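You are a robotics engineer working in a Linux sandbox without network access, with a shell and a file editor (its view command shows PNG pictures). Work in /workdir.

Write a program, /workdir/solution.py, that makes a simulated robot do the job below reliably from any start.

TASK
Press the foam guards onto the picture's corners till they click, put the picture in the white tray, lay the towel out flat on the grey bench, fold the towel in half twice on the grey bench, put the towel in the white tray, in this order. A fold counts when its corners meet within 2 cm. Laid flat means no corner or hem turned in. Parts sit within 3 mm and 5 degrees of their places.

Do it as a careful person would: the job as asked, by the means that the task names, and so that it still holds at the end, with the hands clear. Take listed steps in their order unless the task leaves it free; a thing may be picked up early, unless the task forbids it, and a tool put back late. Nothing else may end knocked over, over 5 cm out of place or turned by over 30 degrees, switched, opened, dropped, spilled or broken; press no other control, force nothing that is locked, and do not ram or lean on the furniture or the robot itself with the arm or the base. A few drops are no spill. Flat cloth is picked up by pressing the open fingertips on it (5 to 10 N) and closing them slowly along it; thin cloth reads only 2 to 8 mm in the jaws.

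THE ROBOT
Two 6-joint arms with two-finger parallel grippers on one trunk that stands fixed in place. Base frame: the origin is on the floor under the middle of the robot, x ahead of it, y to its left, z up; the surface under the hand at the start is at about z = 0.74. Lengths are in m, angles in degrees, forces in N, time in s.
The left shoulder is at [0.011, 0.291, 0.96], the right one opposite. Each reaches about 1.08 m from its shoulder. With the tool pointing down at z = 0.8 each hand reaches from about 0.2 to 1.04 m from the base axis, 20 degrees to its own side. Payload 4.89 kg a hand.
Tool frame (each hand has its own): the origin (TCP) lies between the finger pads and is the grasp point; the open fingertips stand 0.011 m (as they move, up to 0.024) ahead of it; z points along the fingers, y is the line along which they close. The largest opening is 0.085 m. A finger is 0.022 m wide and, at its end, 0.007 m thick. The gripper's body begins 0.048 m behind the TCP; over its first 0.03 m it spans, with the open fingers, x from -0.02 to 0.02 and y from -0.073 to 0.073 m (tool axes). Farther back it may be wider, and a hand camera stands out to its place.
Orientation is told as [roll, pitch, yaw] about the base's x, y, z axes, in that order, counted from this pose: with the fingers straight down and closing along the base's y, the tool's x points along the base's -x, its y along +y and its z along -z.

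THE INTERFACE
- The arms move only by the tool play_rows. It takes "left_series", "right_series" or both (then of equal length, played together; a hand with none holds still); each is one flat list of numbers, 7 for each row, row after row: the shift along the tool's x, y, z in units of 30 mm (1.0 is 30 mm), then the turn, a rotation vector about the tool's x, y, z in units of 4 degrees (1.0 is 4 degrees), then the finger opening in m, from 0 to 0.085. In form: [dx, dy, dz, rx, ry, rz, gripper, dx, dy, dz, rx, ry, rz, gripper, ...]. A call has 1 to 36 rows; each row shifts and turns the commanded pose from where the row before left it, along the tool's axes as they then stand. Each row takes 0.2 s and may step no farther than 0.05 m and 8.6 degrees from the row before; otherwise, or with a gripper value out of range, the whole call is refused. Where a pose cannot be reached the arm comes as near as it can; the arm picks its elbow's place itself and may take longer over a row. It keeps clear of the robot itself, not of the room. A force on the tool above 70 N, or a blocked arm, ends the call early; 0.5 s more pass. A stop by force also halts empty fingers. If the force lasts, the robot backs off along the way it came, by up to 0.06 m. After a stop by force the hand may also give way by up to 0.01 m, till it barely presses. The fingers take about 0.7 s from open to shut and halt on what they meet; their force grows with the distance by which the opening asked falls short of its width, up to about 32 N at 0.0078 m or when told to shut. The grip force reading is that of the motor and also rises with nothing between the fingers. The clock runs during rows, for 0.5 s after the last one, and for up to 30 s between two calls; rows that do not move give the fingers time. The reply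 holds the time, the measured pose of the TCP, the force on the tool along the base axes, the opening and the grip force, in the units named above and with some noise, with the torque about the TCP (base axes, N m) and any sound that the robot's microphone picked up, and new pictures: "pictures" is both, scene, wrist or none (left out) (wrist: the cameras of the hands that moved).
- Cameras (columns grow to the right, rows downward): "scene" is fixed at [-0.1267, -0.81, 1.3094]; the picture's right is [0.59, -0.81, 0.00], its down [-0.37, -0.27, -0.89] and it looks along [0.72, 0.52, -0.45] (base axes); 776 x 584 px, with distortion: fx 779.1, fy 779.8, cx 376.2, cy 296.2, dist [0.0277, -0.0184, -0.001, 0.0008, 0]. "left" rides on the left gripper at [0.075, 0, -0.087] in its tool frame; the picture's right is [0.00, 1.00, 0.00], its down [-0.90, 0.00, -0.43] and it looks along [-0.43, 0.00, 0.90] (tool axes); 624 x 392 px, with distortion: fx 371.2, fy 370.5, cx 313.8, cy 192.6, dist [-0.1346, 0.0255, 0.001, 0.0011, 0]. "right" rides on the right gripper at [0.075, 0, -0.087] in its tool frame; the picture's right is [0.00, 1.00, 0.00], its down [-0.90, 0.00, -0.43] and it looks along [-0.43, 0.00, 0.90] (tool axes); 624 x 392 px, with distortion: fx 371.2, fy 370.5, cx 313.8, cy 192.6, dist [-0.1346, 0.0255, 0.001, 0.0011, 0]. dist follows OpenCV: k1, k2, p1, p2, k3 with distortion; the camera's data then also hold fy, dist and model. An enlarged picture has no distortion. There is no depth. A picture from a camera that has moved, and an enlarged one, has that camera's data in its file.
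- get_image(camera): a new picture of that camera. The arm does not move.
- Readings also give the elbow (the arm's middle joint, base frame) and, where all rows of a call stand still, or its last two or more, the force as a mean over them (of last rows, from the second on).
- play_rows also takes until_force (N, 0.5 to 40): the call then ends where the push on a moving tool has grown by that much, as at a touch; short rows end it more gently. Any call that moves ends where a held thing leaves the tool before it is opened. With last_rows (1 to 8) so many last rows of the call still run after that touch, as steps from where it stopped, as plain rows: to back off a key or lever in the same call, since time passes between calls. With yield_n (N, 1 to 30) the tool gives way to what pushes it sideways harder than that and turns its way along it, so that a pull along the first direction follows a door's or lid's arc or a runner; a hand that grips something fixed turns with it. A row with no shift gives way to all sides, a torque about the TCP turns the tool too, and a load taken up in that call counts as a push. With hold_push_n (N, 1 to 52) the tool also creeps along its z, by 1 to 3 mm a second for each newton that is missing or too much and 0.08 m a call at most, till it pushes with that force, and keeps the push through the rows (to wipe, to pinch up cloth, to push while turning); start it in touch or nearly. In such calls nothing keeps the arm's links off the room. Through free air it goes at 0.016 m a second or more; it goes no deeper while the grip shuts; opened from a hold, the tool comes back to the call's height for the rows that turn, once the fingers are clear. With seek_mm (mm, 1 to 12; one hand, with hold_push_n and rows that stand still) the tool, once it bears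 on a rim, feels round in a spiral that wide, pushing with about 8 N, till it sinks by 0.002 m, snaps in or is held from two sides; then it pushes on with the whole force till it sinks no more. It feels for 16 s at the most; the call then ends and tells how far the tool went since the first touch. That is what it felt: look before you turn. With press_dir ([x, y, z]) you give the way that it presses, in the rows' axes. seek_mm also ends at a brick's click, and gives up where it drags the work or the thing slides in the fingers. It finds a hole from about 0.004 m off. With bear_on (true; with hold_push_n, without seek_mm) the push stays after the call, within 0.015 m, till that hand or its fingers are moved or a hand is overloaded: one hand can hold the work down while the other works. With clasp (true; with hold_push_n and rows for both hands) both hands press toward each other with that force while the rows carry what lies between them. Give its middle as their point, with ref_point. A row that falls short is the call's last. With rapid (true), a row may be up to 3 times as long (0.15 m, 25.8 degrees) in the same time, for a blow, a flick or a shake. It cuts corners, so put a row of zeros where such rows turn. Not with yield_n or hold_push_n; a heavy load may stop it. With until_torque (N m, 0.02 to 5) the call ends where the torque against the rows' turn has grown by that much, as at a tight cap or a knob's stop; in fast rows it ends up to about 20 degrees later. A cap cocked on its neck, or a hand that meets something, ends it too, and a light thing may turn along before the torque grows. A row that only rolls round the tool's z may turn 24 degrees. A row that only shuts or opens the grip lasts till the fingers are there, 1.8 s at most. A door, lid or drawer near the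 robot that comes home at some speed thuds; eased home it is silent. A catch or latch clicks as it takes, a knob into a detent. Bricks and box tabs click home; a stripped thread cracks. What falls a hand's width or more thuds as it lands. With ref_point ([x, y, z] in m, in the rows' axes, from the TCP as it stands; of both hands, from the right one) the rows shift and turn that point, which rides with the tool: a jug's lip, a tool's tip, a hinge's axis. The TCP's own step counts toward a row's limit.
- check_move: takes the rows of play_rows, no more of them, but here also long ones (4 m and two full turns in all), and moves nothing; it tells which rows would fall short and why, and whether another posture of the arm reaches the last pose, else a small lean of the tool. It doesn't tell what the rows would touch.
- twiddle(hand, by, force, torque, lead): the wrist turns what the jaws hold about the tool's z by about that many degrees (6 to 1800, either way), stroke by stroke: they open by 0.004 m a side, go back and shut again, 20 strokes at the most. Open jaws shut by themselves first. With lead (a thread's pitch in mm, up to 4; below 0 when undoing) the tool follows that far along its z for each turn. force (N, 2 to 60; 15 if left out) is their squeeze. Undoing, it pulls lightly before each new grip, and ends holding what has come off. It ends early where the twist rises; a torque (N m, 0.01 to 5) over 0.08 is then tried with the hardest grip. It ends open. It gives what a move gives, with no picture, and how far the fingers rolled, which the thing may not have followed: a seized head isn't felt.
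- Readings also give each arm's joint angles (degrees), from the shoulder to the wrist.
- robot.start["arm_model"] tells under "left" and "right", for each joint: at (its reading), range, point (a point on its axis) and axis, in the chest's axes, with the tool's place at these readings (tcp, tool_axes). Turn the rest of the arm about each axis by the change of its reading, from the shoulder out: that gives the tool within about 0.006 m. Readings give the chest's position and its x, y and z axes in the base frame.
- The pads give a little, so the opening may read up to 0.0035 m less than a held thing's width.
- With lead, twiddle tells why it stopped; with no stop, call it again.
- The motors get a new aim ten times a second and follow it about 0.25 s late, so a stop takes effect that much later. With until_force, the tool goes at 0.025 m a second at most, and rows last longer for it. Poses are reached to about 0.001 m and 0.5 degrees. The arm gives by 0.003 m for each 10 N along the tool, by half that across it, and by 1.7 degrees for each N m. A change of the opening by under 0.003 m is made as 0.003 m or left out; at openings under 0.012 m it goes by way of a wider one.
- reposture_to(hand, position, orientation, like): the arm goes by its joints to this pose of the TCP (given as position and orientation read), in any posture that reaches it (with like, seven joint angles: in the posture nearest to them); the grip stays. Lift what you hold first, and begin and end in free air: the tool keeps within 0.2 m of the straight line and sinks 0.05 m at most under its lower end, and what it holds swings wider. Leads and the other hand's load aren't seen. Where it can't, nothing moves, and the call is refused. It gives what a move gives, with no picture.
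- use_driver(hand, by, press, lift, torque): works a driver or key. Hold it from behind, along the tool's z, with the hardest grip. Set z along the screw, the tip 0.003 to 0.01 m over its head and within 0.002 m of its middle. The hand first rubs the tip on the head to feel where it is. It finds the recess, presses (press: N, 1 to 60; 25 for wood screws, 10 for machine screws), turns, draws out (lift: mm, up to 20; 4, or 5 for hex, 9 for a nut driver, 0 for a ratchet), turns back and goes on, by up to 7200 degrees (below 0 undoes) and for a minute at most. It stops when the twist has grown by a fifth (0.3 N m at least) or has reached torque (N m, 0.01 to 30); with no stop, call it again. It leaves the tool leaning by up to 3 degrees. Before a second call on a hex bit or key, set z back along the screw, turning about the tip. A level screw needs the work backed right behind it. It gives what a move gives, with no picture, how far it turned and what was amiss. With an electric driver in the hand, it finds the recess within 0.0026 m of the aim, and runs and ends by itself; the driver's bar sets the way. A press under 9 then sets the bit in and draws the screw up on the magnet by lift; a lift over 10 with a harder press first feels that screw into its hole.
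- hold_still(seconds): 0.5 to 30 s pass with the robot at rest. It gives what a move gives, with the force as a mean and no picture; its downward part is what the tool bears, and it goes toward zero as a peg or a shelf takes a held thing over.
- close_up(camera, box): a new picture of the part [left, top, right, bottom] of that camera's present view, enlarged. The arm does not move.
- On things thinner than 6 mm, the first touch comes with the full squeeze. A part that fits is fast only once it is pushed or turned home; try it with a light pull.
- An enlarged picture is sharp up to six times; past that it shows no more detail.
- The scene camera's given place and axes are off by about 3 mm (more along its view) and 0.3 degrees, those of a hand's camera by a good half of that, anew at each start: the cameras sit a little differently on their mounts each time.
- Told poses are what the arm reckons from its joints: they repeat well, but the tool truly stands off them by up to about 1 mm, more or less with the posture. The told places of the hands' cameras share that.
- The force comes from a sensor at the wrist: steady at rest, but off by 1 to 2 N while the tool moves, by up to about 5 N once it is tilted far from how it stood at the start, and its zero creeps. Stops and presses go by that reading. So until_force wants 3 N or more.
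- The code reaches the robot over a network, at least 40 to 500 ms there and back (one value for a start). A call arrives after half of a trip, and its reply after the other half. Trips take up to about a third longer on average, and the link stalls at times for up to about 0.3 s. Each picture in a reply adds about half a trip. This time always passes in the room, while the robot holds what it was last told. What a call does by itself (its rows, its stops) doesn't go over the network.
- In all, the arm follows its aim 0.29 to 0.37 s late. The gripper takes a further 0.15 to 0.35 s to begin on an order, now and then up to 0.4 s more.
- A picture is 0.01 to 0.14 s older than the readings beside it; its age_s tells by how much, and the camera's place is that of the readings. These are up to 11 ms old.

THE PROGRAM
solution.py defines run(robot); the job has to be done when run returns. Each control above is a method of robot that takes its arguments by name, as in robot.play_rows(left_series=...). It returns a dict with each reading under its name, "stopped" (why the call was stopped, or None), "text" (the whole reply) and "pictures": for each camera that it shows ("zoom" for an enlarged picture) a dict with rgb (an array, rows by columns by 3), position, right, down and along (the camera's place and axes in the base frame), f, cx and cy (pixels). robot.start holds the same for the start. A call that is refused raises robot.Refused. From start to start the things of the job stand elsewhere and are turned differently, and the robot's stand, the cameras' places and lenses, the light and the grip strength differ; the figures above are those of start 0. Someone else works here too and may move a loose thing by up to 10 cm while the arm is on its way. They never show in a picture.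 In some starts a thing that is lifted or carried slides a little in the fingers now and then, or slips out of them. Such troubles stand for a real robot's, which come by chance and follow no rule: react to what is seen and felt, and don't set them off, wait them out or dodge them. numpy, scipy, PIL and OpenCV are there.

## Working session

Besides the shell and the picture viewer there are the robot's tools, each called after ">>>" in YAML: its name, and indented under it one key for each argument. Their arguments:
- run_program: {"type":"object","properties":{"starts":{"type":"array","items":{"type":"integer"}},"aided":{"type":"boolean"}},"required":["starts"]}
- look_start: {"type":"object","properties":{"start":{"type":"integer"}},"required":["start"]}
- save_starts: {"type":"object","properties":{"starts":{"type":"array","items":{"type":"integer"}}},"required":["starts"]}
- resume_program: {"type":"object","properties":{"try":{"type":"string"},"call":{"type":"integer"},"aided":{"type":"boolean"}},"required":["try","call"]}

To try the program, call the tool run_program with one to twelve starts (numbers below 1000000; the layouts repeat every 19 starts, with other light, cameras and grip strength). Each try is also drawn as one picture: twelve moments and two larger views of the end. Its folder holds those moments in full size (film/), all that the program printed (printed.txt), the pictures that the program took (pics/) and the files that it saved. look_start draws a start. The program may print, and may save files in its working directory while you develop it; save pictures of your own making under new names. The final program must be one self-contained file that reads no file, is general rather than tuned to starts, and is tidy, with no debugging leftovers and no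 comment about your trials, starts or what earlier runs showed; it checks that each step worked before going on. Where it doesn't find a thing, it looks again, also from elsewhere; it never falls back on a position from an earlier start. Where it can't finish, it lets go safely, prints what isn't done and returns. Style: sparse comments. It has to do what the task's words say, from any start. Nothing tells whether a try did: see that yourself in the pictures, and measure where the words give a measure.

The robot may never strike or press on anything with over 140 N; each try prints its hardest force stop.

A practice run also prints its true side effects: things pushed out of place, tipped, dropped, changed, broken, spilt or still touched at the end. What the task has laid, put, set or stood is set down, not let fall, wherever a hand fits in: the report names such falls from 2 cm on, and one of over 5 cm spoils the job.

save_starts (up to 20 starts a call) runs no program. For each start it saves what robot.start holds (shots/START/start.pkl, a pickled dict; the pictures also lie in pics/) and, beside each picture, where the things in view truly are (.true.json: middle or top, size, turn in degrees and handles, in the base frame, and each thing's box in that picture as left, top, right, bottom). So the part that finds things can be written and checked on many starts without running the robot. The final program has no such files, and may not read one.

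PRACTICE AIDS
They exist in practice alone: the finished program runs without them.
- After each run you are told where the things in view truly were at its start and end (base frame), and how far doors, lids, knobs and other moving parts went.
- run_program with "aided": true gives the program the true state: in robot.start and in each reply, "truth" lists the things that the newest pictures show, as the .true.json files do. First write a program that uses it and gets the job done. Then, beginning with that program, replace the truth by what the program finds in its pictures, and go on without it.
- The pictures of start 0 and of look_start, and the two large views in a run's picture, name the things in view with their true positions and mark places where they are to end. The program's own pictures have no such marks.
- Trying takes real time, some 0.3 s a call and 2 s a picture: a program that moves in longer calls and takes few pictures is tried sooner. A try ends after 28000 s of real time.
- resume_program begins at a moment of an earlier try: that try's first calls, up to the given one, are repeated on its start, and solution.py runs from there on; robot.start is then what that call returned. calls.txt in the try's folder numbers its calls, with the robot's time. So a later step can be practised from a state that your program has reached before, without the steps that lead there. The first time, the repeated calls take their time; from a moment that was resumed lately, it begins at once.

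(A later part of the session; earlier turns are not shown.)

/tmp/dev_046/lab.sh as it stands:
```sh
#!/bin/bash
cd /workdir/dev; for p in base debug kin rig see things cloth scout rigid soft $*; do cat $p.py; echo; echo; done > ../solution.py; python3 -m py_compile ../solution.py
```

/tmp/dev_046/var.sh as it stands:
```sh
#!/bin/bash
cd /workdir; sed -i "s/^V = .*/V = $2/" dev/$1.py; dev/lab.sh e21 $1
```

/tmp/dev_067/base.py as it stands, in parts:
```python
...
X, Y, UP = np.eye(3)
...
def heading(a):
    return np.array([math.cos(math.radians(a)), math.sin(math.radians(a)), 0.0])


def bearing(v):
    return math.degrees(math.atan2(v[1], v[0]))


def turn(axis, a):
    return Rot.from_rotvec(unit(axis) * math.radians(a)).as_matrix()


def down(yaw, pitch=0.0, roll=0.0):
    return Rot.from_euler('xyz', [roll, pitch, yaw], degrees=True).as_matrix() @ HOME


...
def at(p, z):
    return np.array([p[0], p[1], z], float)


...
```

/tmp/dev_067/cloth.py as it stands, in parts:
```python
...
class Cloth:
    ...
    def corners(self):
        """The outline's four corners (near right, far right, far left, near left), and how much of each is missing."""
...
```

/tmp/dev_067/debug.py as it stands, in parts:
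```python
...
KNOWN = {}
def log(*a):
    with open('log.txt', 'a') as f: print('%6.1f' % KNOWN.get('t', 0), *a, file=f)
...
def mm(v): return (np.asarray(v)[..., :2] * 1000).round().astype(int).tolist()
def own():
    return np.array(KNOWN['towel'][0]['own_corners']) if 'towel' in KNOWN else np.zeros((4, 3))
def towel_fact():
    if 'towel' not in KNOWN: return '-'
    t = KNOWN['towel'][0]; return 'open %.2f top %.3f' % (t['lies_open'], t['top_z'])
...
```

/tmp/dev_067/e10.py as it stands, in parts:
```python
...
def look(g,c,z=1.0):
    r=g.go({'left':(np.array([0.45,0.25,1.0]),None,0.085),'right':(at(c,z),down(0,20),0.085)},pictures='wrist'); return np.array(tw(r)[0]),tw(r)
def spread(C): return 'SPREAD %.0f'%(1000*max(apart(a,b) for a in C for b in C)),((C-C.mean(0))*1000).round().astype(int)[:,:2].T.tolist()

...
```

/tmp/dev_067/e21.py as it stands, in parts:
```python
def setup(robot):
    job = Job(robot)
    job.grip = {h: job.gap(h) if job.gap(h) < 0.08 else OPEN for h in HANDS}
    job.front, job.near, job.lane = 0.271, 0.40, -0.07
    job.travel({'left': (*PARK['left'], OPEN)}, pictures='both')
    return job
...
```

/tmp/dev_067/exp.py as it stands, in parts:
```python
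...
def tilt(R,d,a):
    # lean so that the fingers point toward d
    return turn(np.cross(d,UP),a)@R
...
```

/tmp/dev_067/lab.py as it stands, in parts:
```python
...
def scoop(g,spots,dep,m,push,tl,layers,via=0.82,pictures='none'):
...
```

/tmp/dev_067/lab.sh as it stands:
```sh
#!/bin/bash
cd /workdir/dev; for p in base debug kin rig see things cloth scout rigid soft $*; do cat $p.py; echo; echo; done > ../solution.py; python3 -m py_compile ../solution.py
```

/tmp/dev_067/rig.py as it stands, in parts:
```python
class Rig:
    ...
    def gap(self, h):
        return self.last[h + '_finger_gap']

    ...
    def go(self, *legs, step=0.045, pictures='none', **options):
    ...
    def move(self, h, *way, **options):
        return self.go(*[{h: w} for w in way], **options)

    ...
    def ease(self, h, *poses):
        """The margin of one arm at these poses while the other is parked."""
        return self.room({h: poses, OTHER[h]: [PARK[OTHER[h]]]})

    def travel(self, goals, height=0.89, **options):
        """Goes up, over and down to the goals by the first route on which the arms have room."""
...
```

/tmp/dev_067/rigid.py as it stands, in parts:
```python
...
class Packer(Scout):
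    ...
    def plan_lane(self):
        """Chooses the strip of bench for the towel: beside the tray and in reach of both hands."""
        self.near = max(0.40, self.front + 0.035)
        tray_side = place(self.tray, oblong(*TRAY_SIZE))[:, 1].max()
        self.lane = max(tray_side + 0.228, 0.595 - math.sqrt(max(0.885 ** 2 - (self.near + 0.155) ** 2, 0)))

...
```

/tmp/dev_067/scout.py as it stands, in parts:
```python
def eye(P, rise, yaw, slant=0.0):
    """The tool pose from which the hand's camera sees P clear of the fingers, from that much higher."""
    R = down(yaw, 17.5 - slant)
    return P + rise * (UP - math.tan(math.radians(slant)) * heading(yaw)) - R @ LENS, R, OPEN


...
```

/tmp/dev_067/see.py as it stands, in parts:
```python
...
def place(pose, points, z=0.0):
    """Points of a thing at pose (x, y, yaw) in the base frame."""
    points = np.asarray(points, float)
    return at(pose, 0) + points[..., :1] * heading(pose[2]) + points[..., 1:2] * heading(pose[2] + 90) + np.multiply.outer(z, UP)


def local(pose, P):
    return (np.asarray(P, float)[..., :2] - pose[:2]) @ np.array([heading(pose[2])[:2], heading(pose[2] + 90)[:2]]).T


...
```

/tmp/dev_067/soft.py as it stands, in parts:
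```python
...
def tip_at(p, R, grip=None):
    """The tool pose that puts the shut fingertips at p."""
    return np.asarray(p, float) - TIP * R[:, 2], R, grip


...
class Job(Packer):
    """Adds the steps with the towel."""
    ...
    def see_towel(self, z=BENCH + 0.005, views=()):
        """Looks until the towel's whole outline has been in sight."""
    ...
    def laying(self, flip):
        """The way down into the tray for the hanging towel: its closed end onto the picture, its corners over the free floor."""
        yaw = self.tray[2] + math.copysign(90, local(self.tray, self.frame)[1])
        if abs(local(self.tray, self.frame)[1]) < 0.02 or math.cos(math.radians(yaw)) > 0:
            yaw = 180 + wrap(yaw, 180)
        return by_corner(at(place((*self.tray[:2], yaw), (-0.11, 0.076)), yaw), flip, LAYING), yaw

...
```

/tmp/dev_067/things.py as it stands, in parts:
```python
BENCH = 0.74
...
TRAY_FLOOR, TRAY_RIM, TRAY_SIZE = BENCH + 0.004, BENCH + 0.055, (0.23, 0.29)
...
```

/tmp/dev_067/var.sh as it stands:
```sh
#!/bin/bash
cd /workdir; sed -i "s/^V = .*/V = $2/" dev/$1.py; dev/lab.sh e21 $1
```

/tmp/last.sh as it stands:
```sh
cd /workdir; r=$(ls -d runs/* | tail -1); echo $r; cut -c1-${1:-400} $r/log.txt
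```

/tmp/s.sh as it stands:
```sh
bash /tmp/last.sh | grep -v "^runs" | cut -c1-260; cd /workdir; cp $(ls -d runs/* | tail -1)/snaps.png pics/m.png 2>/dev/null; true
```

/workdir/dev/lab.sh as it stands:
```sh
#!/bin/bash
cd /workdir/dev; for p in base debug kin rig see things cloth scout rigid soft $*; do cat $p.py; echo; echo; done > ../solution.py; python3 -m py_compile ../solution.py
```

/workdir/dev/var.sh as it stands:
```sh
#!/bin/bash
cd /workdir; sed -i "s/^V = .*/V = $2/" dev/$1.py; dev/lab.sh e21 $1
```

View /workdir/pics/m.png

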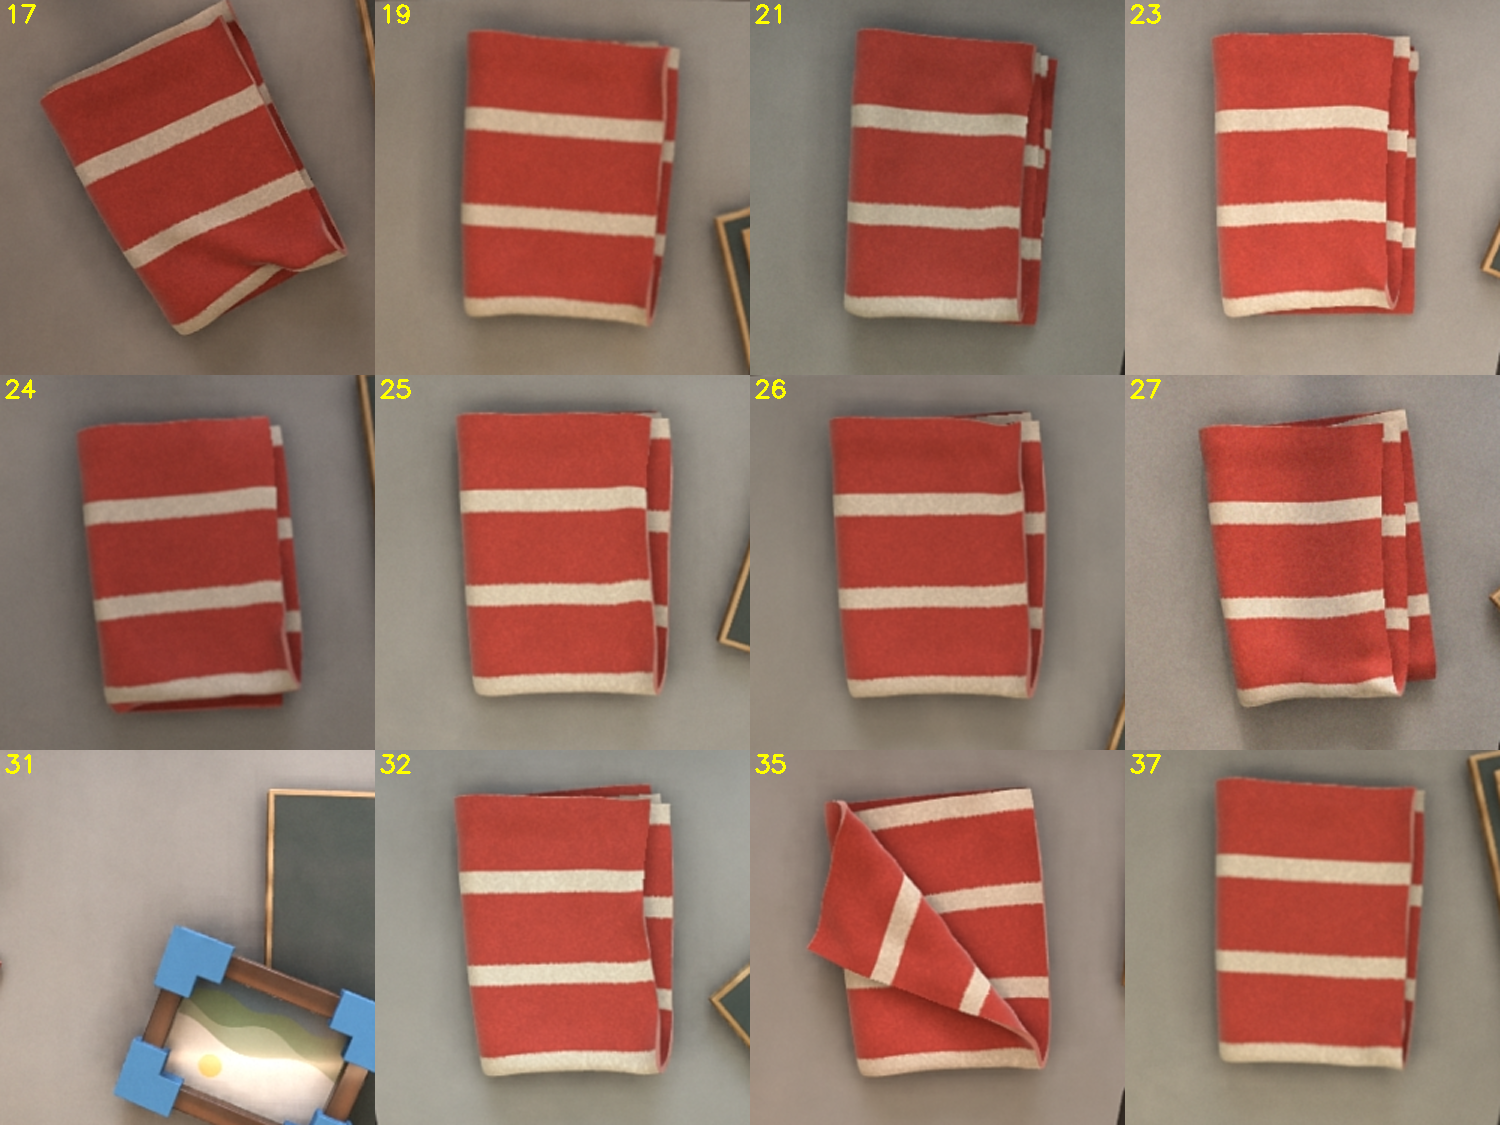

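```bash
cd /workdir; cat /tmp/bx.py; python3 /tmp/bx.py 067; grep -h -E "carried.*SPREAD" runs/067*/log.txt | cut -c1-120
```

```text
import sys,glob,cv2,json,numpy as np
ims=[]
for d in sorted(glob.glob('/workdir/runs/%s_start*'%sys.argv[1]),key=lambda d:int(d.split('start')[1])):
    if 'BOXED' not in open(d+'/log.txt').read(): continue
    fs=[f for f in sorted(glob.glob(d+'/pics/*_right.json')) if (p:=json.load(open(f))['position'])[1]<-0.3 and 1.09<p[2]<1.11]
    im=cv2.imread(fs[-1][:-4]+'png')[0:330,130:500].copy()
    cv2.putText(im,d.split('start')[1],(4,22),0,0.8,(0,255,255),2); ims.append(im)
ims+=[ims[0]*0]*(-len(ims)%4)
cv2.imwrite('/workdir/pics/m.png',np.vstack([np.hstack(ims[i:i+4]) for i in range(0,len(ims),4)]))
 525.9 carried 0.0112 SPREAD 21 REL [[-3, 6, 12], [-14, 11, 25], [-7, -9, 45]]
 624.7 carried 0.0136 SPREAD 17 REL [[0, 5, 13], [-4, 17, 23], [-7, 6, 36]]
 510.0 carried 0.0133 SPREAD 22 REL [[-4, -15, 10], [-6, -18, 15], [-6, -21, 9]]
 697.5 carried 0.0113 SPREAD 21 REL [[-1, -1, 17], [-4, -8, 17], [-7, -20, 25]]
 696.5 carried 0.0108 SPREAD 8 REL [[3, 6, -3], [4, -1, 1], [4, -3, -8]]
 555.7 carried 0.0101 SPREAD 21 REL [[-2, 4, 14], [-6, -12, 50], [-12, -14, 43]]
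 461.1 carried 0.0122 SPREAD 35 REL [[11, 7, 15], [1, 4, 46], [-3, -26, 67]]
 478.4 carried 0.0112 SPREAD 45 REL [[-6, -2, 6], [-9, -20, 34], [-9, -44, 42]]
 452.7 carried 0.0095 SPREAD 25 REL [[-8, 1, 31], [-4, -1, 35], [-10, -23, 42]]
 483.4 carried 0.0118 SPREAD 77 REL [[-3, -3, 5], [-6, 0, 14], [-51, -57, -240]]
 480.7 carried 0.0119 SPREAD 19 REL [[-2, 3, 9], [-5, 5, 17], [-14, -11, 40]]
```

View /workdir/pics/m.png

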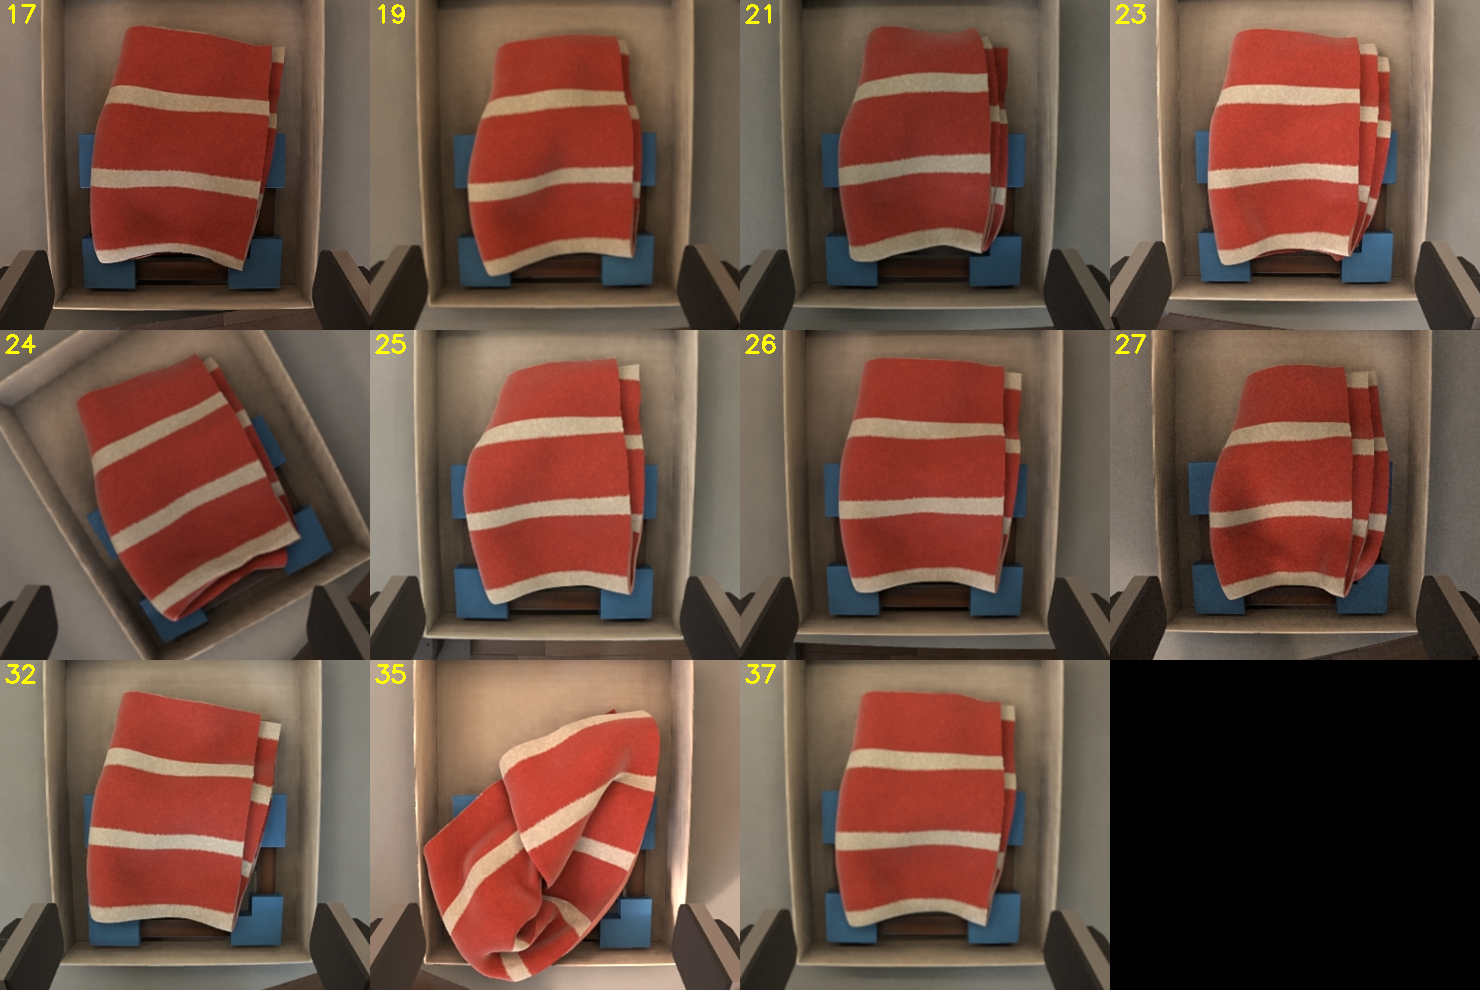

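```bash
cd /workdir/dev; cat e25.py e26.py e30.py | cut -c1-220; grep -h " V " ../runs/0[3-6]*/log.txt | cut -c1-250 | tail -32
```

```text
def run(robot):
    job = setup(robot)
    job.look('right', (0.5, -0.4, 0.75), 0.45, 0)
    t = KNOWN['white tray'][0]; job.tray = np.array([*t['centre'][:2], t['yaw']])
    t = KNOWN['picture'][0]; job.frame = np.array([*t['centre'][:2], t['yaw']])
    job.board = np.array([0.45, 0.3, 0]); job.plan_lane(); job.towel = namedtuple('T', 'centre')(np.array([0.55, job.lane, 0.75]))
    job.look('right', (0.55, job.lane, 0.75), 0.45, 0)
    if KNOWN['towel'][0]['lies_open'] > 0.9:
        corners = job.see_lane(job.near + 0.22).flat()
        job.fold_lengthwise(corners)
        towel = job.fold_across(corners)
    else:
        towel = job.see_towel(BENCH + 0.012)
    job.box_towel(towel)
V = (0.085, 0.042, 48, 52, 0.043, 0.035, 0.027, 0.05, -10, 35, 0.022)
def jaw(p, R0, way, lean, opening):
    R = tilt(R0, way, lean)
    s, c = math.sin(math.radians(lean)), math.cos(math.radians(lean))
    return np.asarray(p, float) + (way * c + UP * s) * opening / 2 - tip_lead(opening) * R[:, 2], R
def run(robot):
    job = setup(robot); h = 'right'
    side, depth, lean, wide, adv, zl = V
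    job.look(h, (0.5, job.lane, 0.75), 0.35, 0)
    C = own(); c = np.array([C[:, 0].min(), C[:, 1].max(), BENCH]); along = X
    a = C[[1, 0, 3]] - C[2]; log('before', mm(a), np.argsort(C[:, 2]))
    order = np.argsort(C[:, 2])
    rel = lambda: ((own()[order] - job.tip(h)) @ job.rot[h] * 1000).round().astype(int).tolist()
    R = down(90)
    job.travel({'left': eye(c + 0.03 * X + 0.02 * UP, 0.11, -90, 65)})
    def shot(tag):
        job.go({'left': ()}, pictures='wrist'); snap(job, tag, (222, 170, 402, 324)); log(tag, job.gap(h), rel(), job.force(h))
    job.scoop({h: (c - side * Y, -along, R)}, depth, 8, 10, 4)
    shot('scoop')
    p = job.tip(h); g = job.gap(h)
    q = at(p - 0.012 * along, BENCH + zl)
    job.move(h, tip_at(p + 0.004 * UP, job.rot[h]), jaw(q, R, along, lean, g), step=0.01)
    shot('lean')
    steps = np.linspace(g, wide, 6)
    job.move(h, *[(*jaw(q, R, along, lean, now), ask) for now, ask in zip([steps[0], *steps], [*steps[1:], wide, wide])])
    shot('open')
    q = q + adv * along
    job.move(h, jaw(q, R, along, lean, wide), (), step=0.005)
    shot('adv')
    steps = np.linspace(wide, 0.016, 7)
    job.move(h, *[(*jaw(q, R, along, lean, now), ask) for now, ask in zip([*steps, 0.012], [*steps[1:], 0, 0])])
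    shot('shut')
    start = job.tip(h)
    job.move(h, tip_at(at(start + 0.005 * along, 0.80), tilt(R, along, lean - 5)))
    shot('up')
    job.move(h, *[tip_at(at(start + x * along, z), tilt(R, along, L)) for x, z, L in ((0.06, 0.88, 35), (0.17, 0.98, 10), (0.19, 1.03, 10))], step=0.025, pictures='wrist')
    log('hang', job.gap(h), rel())
    job.go({h: (), 'rows': 35}, pictures='wrist')
    log('hang', job.gap(h), rel())
V = (0.024, 0.038, 55, 0.045, 0.025, 0.010)
def jaw(p, R, opening):
    low = R[:, 1] * -np.sign(R[2, 1])
    return np.asarray(p, float) - low * opening / 2 - tip_lead(opening) * R[:, 2], R
def rsnap(job, tag, h='right'):
    job.go({h: ()}, pictures='wrist'); z = np.ascontiguousarray(np.rot90(job.last['pictures'][h]['rgb'][..., :3], -1))
    KNOWN.setdefault('snaps', []).append(cv2.putText(np.ascontiguousarray(z[140:476]), tag, (4, 18), 0, 0.6, (255, 255, 0), 2))
    S = KNOWN['snaps'] + [KNOWN['snaps'][0] * 0] * (-len(KNOWN['snaps']) % 4)
    cv2.imwrite('snaps.png', np.vstack([np.hstack(S[i:i + 4]) for i in range(0, len(S), 4)])[..., ::-1])
def run(robot):
    job = setup(robot); h, A = 'right', 'left'
    lx, ldepth, lift, llean, ry, rx, lean, rz, b0, b1, zend, drag, film = V
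    job.look(h, (0.5, -0.45, 0.75), 0.45, 0)
    t = KNOWN['white tray'][0]; job.tray = np.array([*t['centre'][:2], t['yaw']])
    t = KNOWN['picture'][0]; job.frame = np.array([*t['centre'][:2], t['yaw']])
    job.look(h, (0.5, 0, 0.75), 0.45, 0)
    off = local(job.tray, job.frame)[1]
    yaw = job.tray[2] + 90 * (np.sign(off) if abs(off) > 0.03 else -1); T = (*job.tray[:2], yaw)
    C = own(); order = np.argsort(C[:, 2]); c = np.array([C[:, 0].min(), C[:, 1].max(), BENCH])
    a = C[order[1:]] - C[order[0]]
    rel = lambda: ((own()[order] - job.tip(h)) @ job.rot[h] * 1000).round().astype(int).tolist()
    def shot(tag):
        if film: rsnap(job, tag); log(tag, job.gap(h), ((own()[order] - c) * 1000).round().astype(int).tolist(), job.force(h))
    L = down(180)
    job.travel({h: (c + (0.0, -0.27, 0.12), tilt(down(90), X, 20), OPEN)})
    job.scoop({A: (c + lx * X, Y, L)}, ldepth, 8, 10, 4)
    start = job.tip(A)
    job.move(A, tip_at(at(start, 0.765), tilt(L, -Y, 35)), tip_at(at(start - 0.003 * Y, BENCH + lift), tilt(L, -Y, llean)), step=0.02)
    R = down(90); S = tilt(R, X, lean); q = c - ry * Y + rx * X + rz * UP
    log('room', job.room({h: [jaw(q, S, OPEN)]}), job.ease(h, jaw(q, S, OPEN)), job.pos['right'])
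    job.move(h, jaw(q - 0.04 * X - 0.06 * Y + 0.03 * UP, S, OPEN))
    job.move(h, jaw(q - 0.035 * X, S, OPEN), step=0.025); shot('before')
    job.move(h, jaw(q, S, OPEN), step=0.012); shot('in')
    p, z = job.pos[A], job.rot[A][:, 2]
    job.move(A, (None, None, 0.04), (), (), (p - 0.06 * z,), (p - 0.08 * z + 0.1 * Y + 0.1 * UP,), step=0.025); shot('dropped')
    W = np.linspace(OPEN, 0.015, 11)
    job.move(h, *[(*jaw(q, S, now), ask) for now, ask in zip([*W, 0.01], [*W[1:], 0, 0])]); shot('shut')
    gap = job.gap(h)
    job.move(A, PARK[A])
    start = job.tip(h)
    job.move(h, *[tip_at(at(start + s * X, z), tilt(R, X, l)) for s, z, l in ((0.02, 0.80, 40), (0.14, 0.93, 20), (0.17, 1.02, 90 - b0))], step=0.025, pictures='wrist')
    log('lifted', gap, job.gap(h), rel())
    spin = turn(UP, yaw); hang = 0.18
    gx = (-0.105 if abs(off) > 0.03 else -0.095) + 0.025
    way = [tip_at(place(T, (gx + s, 0.074 - ry), PILE + z), spin @ tilt(R, X, 90 - b)) for s, z, b in ((hang + drag, hang + 0.08, b0), (hang + drag, hang + 0.02, b0), (hang + drag - 0.015, hang - 0.015, b0), (drag + 0.03
    job.move(h, way[0], (), step=0.025)
    job.move(h, *way[1:], step=0.02, pictures='wrist')
    log('down', job.gap(h), rel(), job.force(h), 'ease %.3f' % job.ease(h, *way)); shot('down')
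    p = job.pos[h] - 0.06 * job.rot[h][:, 2]
    job.move(h, (None, None, 0.04), (), (), (p,), (at(p, 0.95),), step=0.025)
    job.look(h, at(job.tray, 0.78), 0.26, yaw); shot('end')
    C = own(); D = (C[order[1:]] - C[order[0]]) @ turn(UP, yaw)
    log('V', V, round(yaw), 'DELTA', mm(D - a), spread()[0], 'c', mm(local(T, C[order[0]])), (C[order, 2] * 1000).round(), towel_fact())
V = (0.022, 0.042, 0.068, 55, 0.072, 0.024, 45, 0.008, 75, 55, 0.025, 0.015, 1)
 413.4 V 0.035 27 27 7 gap 0.008 hang dz [-28.0, -28.0, 19.0] delta [[9, -19], [36, -30], [82, -71]] moved [15, 45] SPREAD 107 REL [[12, -20, 0], [39, -18, 0], [87, -63, 18]]
 434.9 V 0.025 40 40 7 gap 0.0865 hang dz [0.0, 0.0, 14.0] delta [[-3, -4], [-3, -2], [-2, -2]] moved [3, -1] SPREAD 100 REL [[14, -27, 0], [39, -17, 0], [85, -52, 7]]
 463.7 V 0.035 27 5 7 gap 0.0105 hang dz [15.0, -10.0, -7.0] delta [[66, 19], [14, 7], [-18, 63]] moved [67, -9] SPREAD 80 REL [[80, -8, 9], [52, -10, 4], [70, 38, 14]]
 485.9 V 0.03 10 10 7 gap 0.0112 hang dz [86.0, 29.0, 31.0] delta [[64, -35], [98, -17], [55, -41]] moved [-77, 88] SPREAD 152 REL [[144, -43, -4], [150, -27, -4], [125, -3, -4]]
 403.6 V 0.035 27 27 7 gap 0.0127 hang dz [1.0, 2.0, 18.0] delta [[1, 31], [-8, 31], [-19, 44]] moved [34, -47] SPREAD 54 REL [[4, 30, -1], [-5, 43, -1], [-14, 52, 1]]
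 425.7 V 0.025 40 40 7 gap 0.016 hang dz [-8.0, -1.0, 19.0] delta [[-8, 5], [-6, 6], [-2, -11]] moved [-14, -2] SPREAD 50 REL [[-4, 35, -1], [-11, 49, 1], [-16, 41, 5]]
 448.3 V 0.035 27 5 7 gap 0.0168 hang dz [-36.0, -30.0, -8.0] delta [[-3, 28], [1, 30], [-2, 22]] moved [1, -19] SPREAD 80 REL [[-7, 63, 0], [-10, 79, 3], [-18, 63, 9]]
 415.7 V (0.065, 10, 0.011, 8, 0.047, 27, 0.79, 0.01) gap 0.0145 lifted [[-12, -4, 4], [-18, 10, 11], [-18, 10, 25]] down [[-9, 4, 12], [-18, 13, 22], [-16, 11, 39]] DELTA [[-32, 2], [-36, 0], [-43, -6]] SPREAD 38 REL [[-29, 1, -1], [-33, 12, 6], [-3
 414.2 V (0.045, 27, 0.011, 7, 0.047, 0, 0.79, 0.01) gap 0.0085 lifted [[3, -1, 15], [19, 17, 24], [23, 14, 34]] down [[9, 1, 21], [18, 18, 30], [25, 16, 41]] DELTA [[-12, 7], [-11, 6], [-21, 2]] SPREAD 20 REL [[-9, 6, 3], [-8, 18, 9], [-16, 10, 12]]
 419.1 V (0.045, 27, 0.011, 7, 0.047, 27, 0.79, 0.01, 0.03) gap 0.0085 lifted [[-3, 1, 11], [3, 19, 24], [1, 15, 33]] down [[-10, -6, 16], [-11, 16, 22], [-11, 5, 46]] DELTA [[-19, 2], [-22, 1], [-37, -10]] SPREAD 32 REL [[-16, 1, -4], [-19, 13, 1], 
 419.5 V (0.045, 27, 0.047, -55, 27, 0.79, 0.0) ease 0.008 -158 gap 0.0088 lifted [[17, -1, 12], [39, 13, 0], [51, 8, 7]] down [[-50, 144, 51], [-46, 164, 61], [-44, 152, 81]] DELTA [[-67, 143], [-70, 143], [-80, 124]] SPREAD 169 REL [[-64, 142, 28],
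 418.8 V (0.035, 27, 0.03, -30, 27, 0.79, 0.0) ease 0.008 -158 gap 0.0085 lifted [[71, -13, 191], [79, 0, 194], [87, -6, 203]] down [[-89, 13, 40], [-93, 28, 43], [-95, 16, 58]] DELTA [[-106, 16], [-109, 15], [-118, 0]] SPREAD 114 REL [[-103, 15, 21]
 417.8 V (0.045, 27, 0.078, -10, 27, 0.796, 0.0) ease 0.010 22 gap 0.0125 lifted [[-21, 7, 155], [1, 54, 162], [16, 54, 166]] down [[-97, 7, 3], [-98, 50, 21], [-113, 61, 37]] DELTA [[-98, 8], [-101, 49], [-119, 48]] SPREAD 127 REL [[-95, 7, 2], [-98
 431.1 V (0.09, 0.065, 30, 50, 0.043, 0.033, 0.033, -5, 42, 0.028) DELTA [[0, 3], [0, 2], [-5, -4]] SPREAD 14 REL [[3, 2, 5], [3, 14, 10], [0, 4, 18]] c2 [-37, 16]
 457.1 V (0.1, 0.065, 48, 50, 0.043, 0.035, 0.033, -10, 35, 0.022) DELTA [[-67, 236], [-69, 239], [-83, 233]] SPREAD 259 REL [[-64, 235, -2], [-66, 251, -1], [-78, 241, 9]] c2 [2, -165]
 435.5 V (0.06, 10, 0.011, 8, 0.05, 20, 35, 0.06) ease 0.010 22 gap 0.0147 lifted [[-1, 4, 9], [0, 12, 30], [23, 5, 47]] down [[1, 5, 7], [-3, 15, 30], [15, 9, 53]] DELTA [[3, 9], [-3, 5], [1, 4]] SPREAD 11 REL [[4, 10, 7], [2, 11, 15], [10, 3, 21]] 
 453.5 V (0.02, 0, 0.06, 30, 0.02, 75, 50, 0.035, 1) ease 0.008 -158 DELTA [[-4, -4], [-9, -9], [-13, -15]] SPREAD 16 c [-60, 66] [777. 782. 792. 794.] open 0.23 top 0.800
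 458.3 V (0.02, 0, 0.06, 30, 0.015, 75, 55, 0.035, 0.004, 1) ease 0.008 -158 DELTA [[-16, 2], [-28, -1], [-31, -5]] SPREAD 23 c [-45, 69] [778. 776. 796. 800.] open 0.23 top 0.805
 477.0 V (0.02, 0.06, 30, 0.015, 75, 60, 0.07, 0, 1) ease 0.010 22 DELTA [[-2, 2], [-4, 2], [-9, -2]] SPREAD 11 c [-72, 67] [747. 752. 759. 765.] open 0.23 top 0.799
 465.5 V (0.02, 0.06, 30, 0.035, 75, 55, 0.065, 0, 0) ease 0.001 22 DELTA [[-6, 0], [-7, 1], [-13, -6]] SPREAD 15 c [-86, 75] [747. 752. 759. 764.] open 0.24 top 0.795
 464.5 V (0.026, 0.066, 25, 0.03, 75, 60, 0.07, 0, 0) ease 0.010 22 DELTA [[-36, -7], [-41, -7], [-43, -11]] SPREAD 36 c [-61, 76] [747. 747. 753. 762.] open 0.24 top 0.798
 494.7 V (0.022, 0.042, 0.068, 55, 0.072, 0.024, 45, 0.008, 75, 55, 0.025, 0.015, 1) 22 DELTA [[32, -4], [3, 128], [-6, 135]] SPREAD 140 c [398, 1085] [ 3. 12. 15.  9.] open 0.30 top 0.058
 470.9 V (0.022, 0.042, 0.068, 55, 0.072, 0.024, 45, 0.008, 75, 55, 0.025, 0.015, 1) -158 DELTA [[-154, 40], [-168, 36], [-180, 21]] SPREAD 172 c [43, 27] [754. 767. 773. 779.] open 0.25 top 0.821
 481.5 V (0.02, 0.06, 30, 80, 30, 5, 0.07, 0.015, 1) ease -0.000 90 22 from [[1, 1], [5, 6], [9, -1]] DELTA [[-9, -8], [-13, -5], [-18, -8]] SPREAD 12 c [-86, 71] [747. 749. 755. 762.] open 0.24 top 0.803
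 471.4 V side 0.085 0.055 0 0.095 40 15 5 0.06 0.015 ease 0.020 from [[1, 1], [5, 6], [9, -1]] DELTA [[6, 14], [6, 10], [3, 12]] SPREAD 19 c [-3, -17] [743. 746. 754. 763.] open 0.26 top 0.776
 458.5 V 0.035 0.185 0.055 40 10 0.06 0.02 from [[1, 1], [5, 6], [9, -1]] DELTA [[0, 9], [-4, -3], [-10, -8]] SPREAD 19 c [-1, -1] [743. 749. 757. 762.] open 0.27 top 0.768
 489.9 V 0.035 0.185 0.055 40 10 0.06 0.02 from [[1, 10], [1, 3], [-1, -9]] DELTA [[-1, 1], [-1, -22], [0, -26]] SPREAD 46 c [3, 0] [743. 749. 757. 761.] open 0.29 top 0.770
 521.0 V 0.035 0.185 0.055 40 10 0.06 0.02 from [[0, 11], [0, -19], [-1, -35]] DELTA [[3, -2], [0, -31], [0, -29]] SPREAD 73 c [-3, 9] [743. 749. 759. 763.] open 0.31 top 0.771
 453.6 V (0.02, 0.06, 30, 0, 18, 7, 3, 0.07, 0.015, -5) ease 0.020 90 -163 from [[-2, 6], [3, 2], [8, -10]] DELTA [[-1, -1], [-5, 0], [-10, -2]] SPREAD 17 c [-94, 68] [747. 752. 758. 764.] open 0.24 top 0.798
 438.5 V (0.02, 0.06, 30, 0, 18, 7, 3, 0.07, 0.015, 0) ease 0.020 90 -163 from [[-2, 6], [3, 2], [8, -10]] DELTA [[0, -4], [-1, 1], [-9, -6]] SPREAD 19 c [-94, 76] [747. 752. 758. 764.] open 0.24 top 0.797
```

```bash
cd /workdir; for s in 27 25 23 17; do t=$(grep "carried.*SPREAD" runs/067_start$s/log.txt | awk '{print $1}'); f2=$(grep "FOLD2" runs/067_start$s/log.txt | awk '{print $1}'); echo $s carried $(grep " $t s" runs/067_start$s/calls.txt) fold2 $(grep " $f2 s" runs/067_start$s/calls.txt); done
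cat > dev/e37.py <<'P'
def rsnap(job, tag, h='right', box=(132, 40, 492, 392)):
    job.go({h: ()}, pictures='wrist'); z = job.robot.close_up(camera=h, box=list(box))['pictures']['zoom']['rgb']
    KNOWN.setdefault('snaps', []).append(cv2.putText(cv2.resize(np.ascontiguousarray(z[::-1, ::-1, :3]), (360, 352), interpolation=cv2.INTER_AREA), tag, (4, 18), 0, 0.6, (255, 255, 0), 2))
    S = KNOWN['snaps'] + [KNOWN['snaps'][0] * 0] * (-len(KNOWN['snaps']) % 4)
    cv2.imwrite('snaps.png', np.vstack([np.hstack(S[i:i + 4]) for i in range(0, len(S), 4)])[..., ::-1])
def run(robot):
    job = Job(robot); h = 'right'; job.grip[h] = 0.0; job.front = 0.32
    job.go({'left': (), 'right': ()}, pictures='both')
    t = KNOWN['white tray'][0]; job.tray = np.array([*t['centre'][:2], t['yaw']])
    t = KNOWN['picture'][0]; job.frame = np.array([*t['centre'][:2], t['yaw']])
    flip = min((90, -90), key=lambda f: np.abs(job.laying(f)[0][0][1] - job.rot[h]).sum())
    way, yaw = job.laying(flip); log('flip', flip, yaw); T = (*job.tray[:2], yaw)
    order = np.argsort(own()[:, 2])
    def shot(tag):
        rsnap(job, tag); log(tag, job.gap(h), ((own()[order] - at(T, TRAY_FLOOR)) @ turn(UP, yaw) * 1000).round().astype(int).tolist())
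    job.move(h, *way[:3], step=0.02); shot('touch')
    job.move(h, way[3], step=0.02); shot('low')
    job.move(h, *way[4:], step=0.02); shot('down')
    p = job.pos[h] - 0.06 * job.rot[h][:, 2]
    job.move(h, (None, None, 0.022)); shot('ajar')
    job.move(h, (None, None, 0.05), (), ()); shot('open')
    job.move(h, (p,), (at(p, 0.95),), step=0.025)
    P = place(T, (-0.05, 0.06), 0.76)
    for y, slant, rise in ((yaw - 90, 30, 0.18), (yaw - 90, 48, 0.14), (yaw, 35, 0.17)):
        pose = eye(P, rise, y, slant); log(job.ease(h, pose))
        job.travel({h: pose}); rsnap(job, 'side', box=(212, 40, 412, 236))
    shot = ((own()[order] - at(T, TRAY_FLOOR)) @ turn(UP, yaw) * 1000).round().astype(int).tolist(); log(shot)
V = 0
P
dev/var.sh e37 0
```

```text
27 carried 151 478.4 s play_rows fold2 143 443.1 s play_rows
25 carried 152 555.7 s play_rows fold2 144 519.8 s play_rows
23 carried 200 697.5 s play_rows fold2 192 659.9 s play_rows
17 carried 156 525.9 s play_rows fold2 148 490.5 s play_rows
```

>>> resume_program:
  try: "067_start27"
  call: 151
  aided: true

```text
start 27: the program ran to its end; ended at 517 s after 27 calls; force stops 0; side effects: none; picture: runs/068_start27/film.png
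truly, at the start (base frame, m): corner guard middle [0.711, 0.086, 0.763], turned 131.0 degrees; corner guard middle [0.654, 0.036, 0.763], turned 131.0 degrees; corner guard middle [0.646, 0.162, 0.763], turned 131.0 degrees; corner guard middle [0.588, 0.112, 0.763], turned 131.0 degrees; picture middle [0.525, -0.01, 0.764], turned 131.0 degrees; white tray top [0.509, -0.529, 0.744], turned -103.0 degrees; towel middle [0.598, -0.197, 0.761], its own corners [[0.548, -0.203, 0.743], [0.6, -0.307, 0.743], [0.689, -0.072, 0.744], [0.486, -0.114, 0.769]], 27% lying open; grey bench top [0.72, -0.27, 0.74], turned -90.0 degrees; picture board middle [0.584, 0.041, 0.749], turned 131.0 degrees; white tray middle [0.509, -0.529, 0.767], turned -103.0 degrees
truly, at the end (base frame, m): corner guard middle [0.476, -0.589, 0.763], turned 77.0 degrees; corner guard middle [0.385, -0.568, 0.763], turned -13.0 degrees; corner guard middle [0.505, -0.459, 0.763], turned 167.0 degrees; corner guard middle [0.414, -0.438, 0.763], turned -102.0 degrees; picture middle [0.445, -0.513, 0.754], turned 77.0 degrees; white tray top [0.509, -0.529, 0.744], turned -103.0 degrees; towel middle [0.499, -0.531, 0.771], its own corners [[0.581, -0.617, 0.756], [0.581, -0.626, 0.747], [0.563, -0.624, 0.747], [0.589, -0.594, 0.762]], 23% lying open; grey bench top [0.72, -0.27, 0.74], turned -90.0 degrees; white tray middle [0.509, -0.529, 0.767], turned -103.0 degrees; orange t-shirt middle [0.721, -0.87, 0.772], its own corners (two of the hem, then the upper outer ends) [[0.636, -0.885, 0.742], [0.713, -0.867, 0.741], [0.769, -0.969, 0.741], [0.664, -0.796, 0.741]], the middle of its top edge [0.811, -0.898, 0.742], 20% lying open
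```

```bash
bash /tmp/s.sh
```

```text
 479.4 flip 90 -193.0
 482.3 touch 0.0112 [[111, -12, 207], [106, -14, 212], [102, -32, 240], [102, -55, 249]]
 486.4 low 0.0112 [[-16, 61, 99], [-22, 60, 105], [-31, 44, 132], [-33, 21, 143]]
 488.8 down 0.0112 [[-48, 79, 68], [-54, 79, 73], [-64, 64, 100], [-68, 41, 112]]
 491.2 ajar 0.022 [[-48, 78, 65], [-55, 79, 73], [-68, 59, 107], [-68, 42, 110]]
 494.2 open 0.0505 [[-75, 79, 3], [-73, 80, 62], [-53, 72, 70], [-56, 52, 80]]
 496.3 0.05352787084273231
 503.2 0.040397838480360916
 506.1 0.011023366153088006
 516.5 [[-74, 80, 3], [-92, 78, 3], [-90, 70, 12], [-93, 45, 18]]
```

View /workdir/pics/m.png

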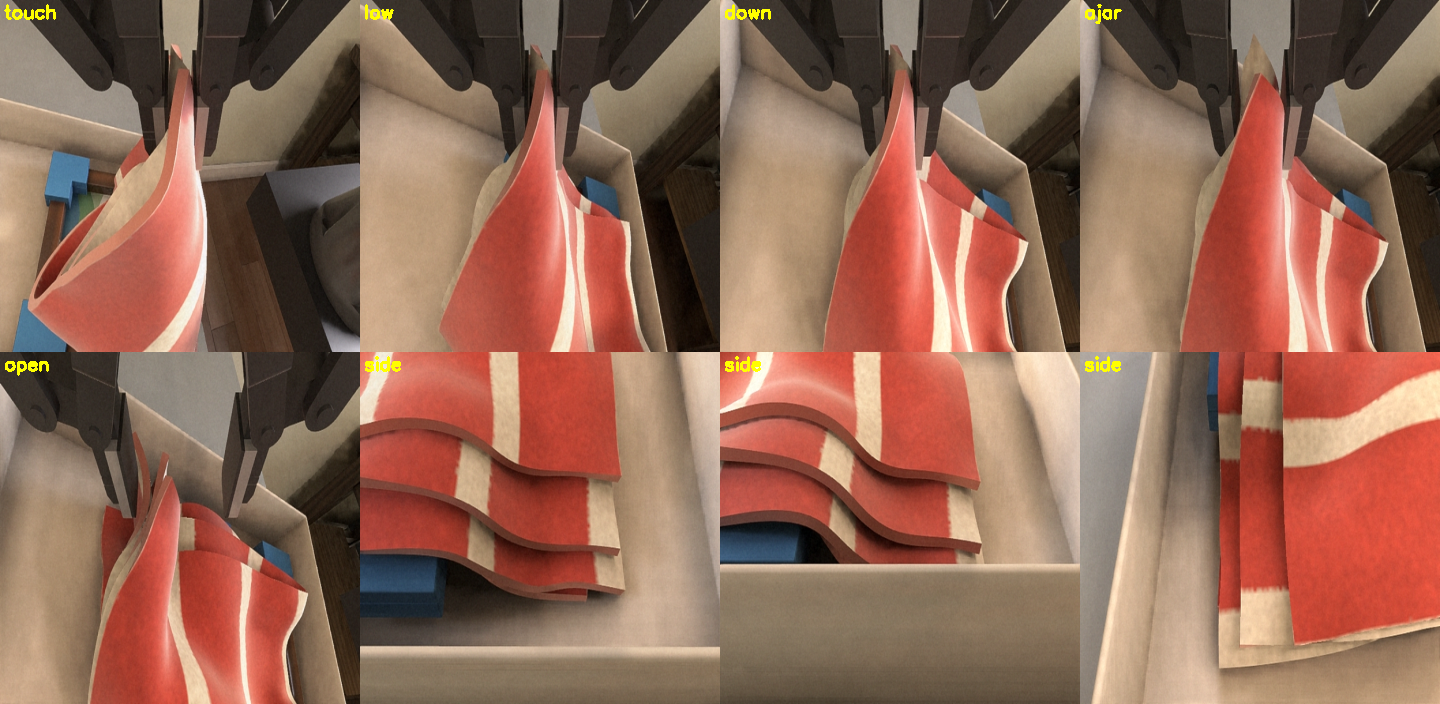

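```bash
cd /workdir; cat > dev/e38.py <<'P'
def rsnap(job, tag, h='right', box=(132, 40, 492, 392)):
    job.go({h: ()}, pictures='wrist'); z = job.robot.close_up(camera=h, box=list(box))['pictures']['zoom']['rgb']
    KNOWN.setdefault('snaps', []).append(cv2.putText(cv2.resize(np.ascontiguousarray(z[::-1, ::-1, :3]), (360, 352), interpolation=cv2.INTER_AREA), tag, (4, 18), 0, 0.6, (255, 255, 0), 2))
    S = KNOWN['snaps'] + [KNOWN['snaps'][0] * 0] * (-len(KNOWN['snaps']) % 4)
    cv2.imwrite('snaps.png', np.vstack([np.hstack(S[i:i + 4]) for i in range(0, len(S), 4)])[..., ::-1])
def run(robot):
    job = setup(robot); h = 'right'
    side, depth, B0, B1, B2, drag, zend, film = V
    job.look(h, (0.55, -0.45, 0.75), 0.45, 0)
    t = KNOWN['white tray'][0]; job.tray = np.array([*t['centre'][:2], t['yaw']])
    t = KNOWN['picture'][0]; job.frame = np.array([*t['centre'][:2], t['yaw']])
    job.front = KNOWN['grey bench'][0]['top'][0] - 0.4; job.plan_lane(); job.towel = namedtuple('T', 'centre')(np.array([job.near + 0.1, job.lane + 0.07, 0.75]))
    near_right, far_right, far_left, near_left = job.see_towel(BENCH + 0.012).corners()[0]
    y0 = bearing(far_left - near_left)
    yaw = job.tray[2] + 90 * np.sign(local(job.tray, job.frame)[1]); T = (*job.tray[:2], yaw)
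    C = own(); order = np.argsort(C[:, 2]); a = (C[order[1:]] - C[order[0]]) @ turn(UP, y0)
    g = np.array([0.207 - depth, -0.148 + side, 0]); mid = np.array([0.1035, -0.074, 0])
    phi = bearing(g - mid) * 0.8; L = (g @ heading(phi))
    def poses(pose, flip, steps):
        d, R = -heading(pose[2] + phi), tilt(down(pose[2] + flip), -heading(pose[2]), 33)
        return [tip_at(place(pose, g[:2], z) + run * d, tilt(R, d, -b)) for run, z, b in steps]
    up = ((0.015, 0.79, 0.2 * B0), (0.12, 0.92, B0), (0.15, 1.03, B0))
    lay = ((L + drag, 1.043, B0), (L + drag, TRAY_FLOOR + L + 0.02, B0), (L, TRAY_FLOOR + L - 0.025, B0), (0.035, zend + 0.03, B1), (0.012, zend + 0.005, (B1 + B2) / 2), (0.005, zend, B2))
    goal = at(place(T, (-0.085, 0.074)), yaw)
    start = at(place(at(far_right, y0), (-0.207, 0.148)), y0)
    ease, flip = max((min(job.ease(h, *poses(start, f, up), *poses(goal, f, lay)), 0.02), f) for f in (90, -90))
    def shot(tag):
        job.go({'left': (), 'right': ()}, pictures='wrist'); C = own()[order]
        log(tag, job.gap(h), (local(T, C[0]) * 1000).round(), round(C[0, 2], 3), ((C[1:] - C[0]) @ turn(UP, yaw) * 1000).round().astype(int).tolist())
        if film: rsnap(job, tag, 'left', (152, 0, 472, 313))
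    job.scoop({h: (far_right + side * heading(y0 + 90), heading(y0), down(y0 + flip))}, depth, 8, 10, 4)
    job.move(h, *poses(start, flip, up), step=0.025)
    way = poses(goal, flip, lay)
    job.move(h, way[0], (), (), step=0.025)
    job.travel({'left': eye(at(job.tray, 0.83), 0.22, -90, 58)})
    job.move(h, way[1], step=0.02); shot('hang')
    job.move(h, way[2], step=0.02); shot('touch')
    job.move(h, ((way[2][0] + way[3][0]) / 2,), step=0.02); shot('half')
    job.move(h, way[3], step=0.02); shot('low')
    job.move(h, *way[4:], step=0.02); shot('down')
    p = job.pos[h] - 0.06 * job.rot[h][:, 2]
    job.move(h, (None, None, 0.05), (), ()); shot('open')
    job.move(h, (p,), (at(p, 0.95),), step=0.025); shot('free')
    view = job.look(h, at(job.tray, 0.78), 0.32, yaw); rsnap(job, 'end', box=(152, 0, 472, 313))
    C = own(); D = (C[order[1:]] - C[order[0]]) @ turn(UP, yaw)
    log('V', V, 'ease %.3f' % ease, flip, round(yaw), 'from', mm(a), 'DELTA', mm(D - a), spread()[0], 'c', mm(local(T, C[order[0]])), (C[order, 2] * 1000).round(), towel_fact())
V = 0
P
dev/var.sh e38 "(0.03, 0.055, 30, 10, 3, 0.04, 0.80, 1)"
```

```text
(no output)
```

>>> resume_program:
  try: "067_start25"
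  call: 144
  aided: true

```text
start 25: the program ran to its end; ended at 594 s after 40 calls; force stops 0; side effects: none; picture: runs/069_start25/film.png
truly, at the start (base frame, m): corner guard middle [0.568, 0.107, 0.763], turned -18.0 degrees; corner guard middle [0.591, 0.18, 0.763], turned -18.0 degrees; corner guard middle [0.663, 0.077, 0.763], turned -18.0 degrees; corner guard middle [0.687, 0.149, 0.763], turned -18.0 degrees; picture middle [0.678, 0.286, 0.764], turned -18.0 degrees; white tray top [0.483, -0.477, 0.744], turned -90.0 degrees; towel middle [0.454, -0.053, 0.762], its own corners [[0.417, -0.078, 0.743], [0.511, -0.146, 0.743], [0.489, 0.087, 0.743], [0.315, -0.033, 0.743]], 26% lying open; grey bench top [0.72, -0.12, 0.74], turned -90.0 degrees; picture board middle [0.654, 0.212, 0.749], turned -18.0 degrees; white tray middle [0.483, -0.477, 0.767], turned -90.0 degrees
truly, at the end (base frame, m): corner guard middle [0.466, -0.543, 0.763], turned 90.0 degrees; corner guard middle [0.372, -0.544, 0.763], turned 1.0 degrees; corner guard middle [0.465, -0.41, 0.763], turned -179.0 degrees; corner guard middle [0.372, -0.41, 0.763], turned -89.0 degrees; picture middle [0.419, -0.477, 0.754], turned 90.0 degrees; white tray top [0.483, -0.477, 0.744], turned -90.0 degrees; towel middle [0.491, -0.478, 0.768], its own corners [[0.583, -0.559, 0.754], [0.578, -0.558, 0.748], [0.575, -0.531, 0.747], [0.592, -0.538, 0.759]], 26% lying open; white tray middle [0.483, -0.477, 0.767], turned -90.0 degrees; orange t-shirt middle [0.721, -0.721, 0.772], its own corners (two of the hem, then the upper outer ends) [[0.636, -0.735, 0.742], [0.713, -0.717, 0.741], [0.769, -0.819, 0.741], [0.664, -0.647, 0.741]], the middle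 of its top edge [0.811, -0.749, 0.742], 20% lying open; picture board middle [0.506, 0.301, 0.749], turned -17.0 degrees
```

```bash
bash /tmp/s.sh
```

```text
 539.9 scoop [(0.0132, 0.7468)]
 558.1 hang 0.0111 [-106.   69.] 0.747 [[-21, 41, 50], [-13, 53, 52], [-38, 42, 51]]
 562.6 touch 0.0111 [-98.  74.] 0.747 [[-12, 35, 11], [-28, 48, 57], [-70, 36, 3]]
 567.3 half 0.0111 [-98.  71.] 0.747 [[-8, 32, 0], [-25, 38, 3], [-36, 18, 0]]
 572.0 low 0.0107 [-91.  55.] 0.747 [[-7, 27, 0], [-13, 29, 4], [-22, 8, 8]]
 574.9   ! 22 right hand out of reach, approached as far as the arm can: row 1 (row 1: the arm would meet the robot's body; short by 0.003 m and 0.0 degrees)
 575.9 down 0.0107 [-91.  54.] 0.747 [[-4, 26, 0], [-10, 28, 5], [-19, 7, 11]]
 580.9 open 0.05 [-92.  54.] 0.747 [[-3, 27, 1], [-8, 28, 7], [-17, 7, 12]]
 585.8 free 0.05 [-92.  54.] 0.747 [[-3, 27, 1], [-8, 28, 7], [-17, 7, 12]]
 593.8 V (0.03, 0.055, 30, 10, 3, 0.04, 0.8, 1) ease -0.073 90 -180 from [[3, 2], [9, 6], [10, -7]] DELTA [[-6, 25], [-17, 22], [-27, 14]] SPREAD 29 c [-92, 54] [747. 748. 754. 759.] open 0.26 top 0.795
```

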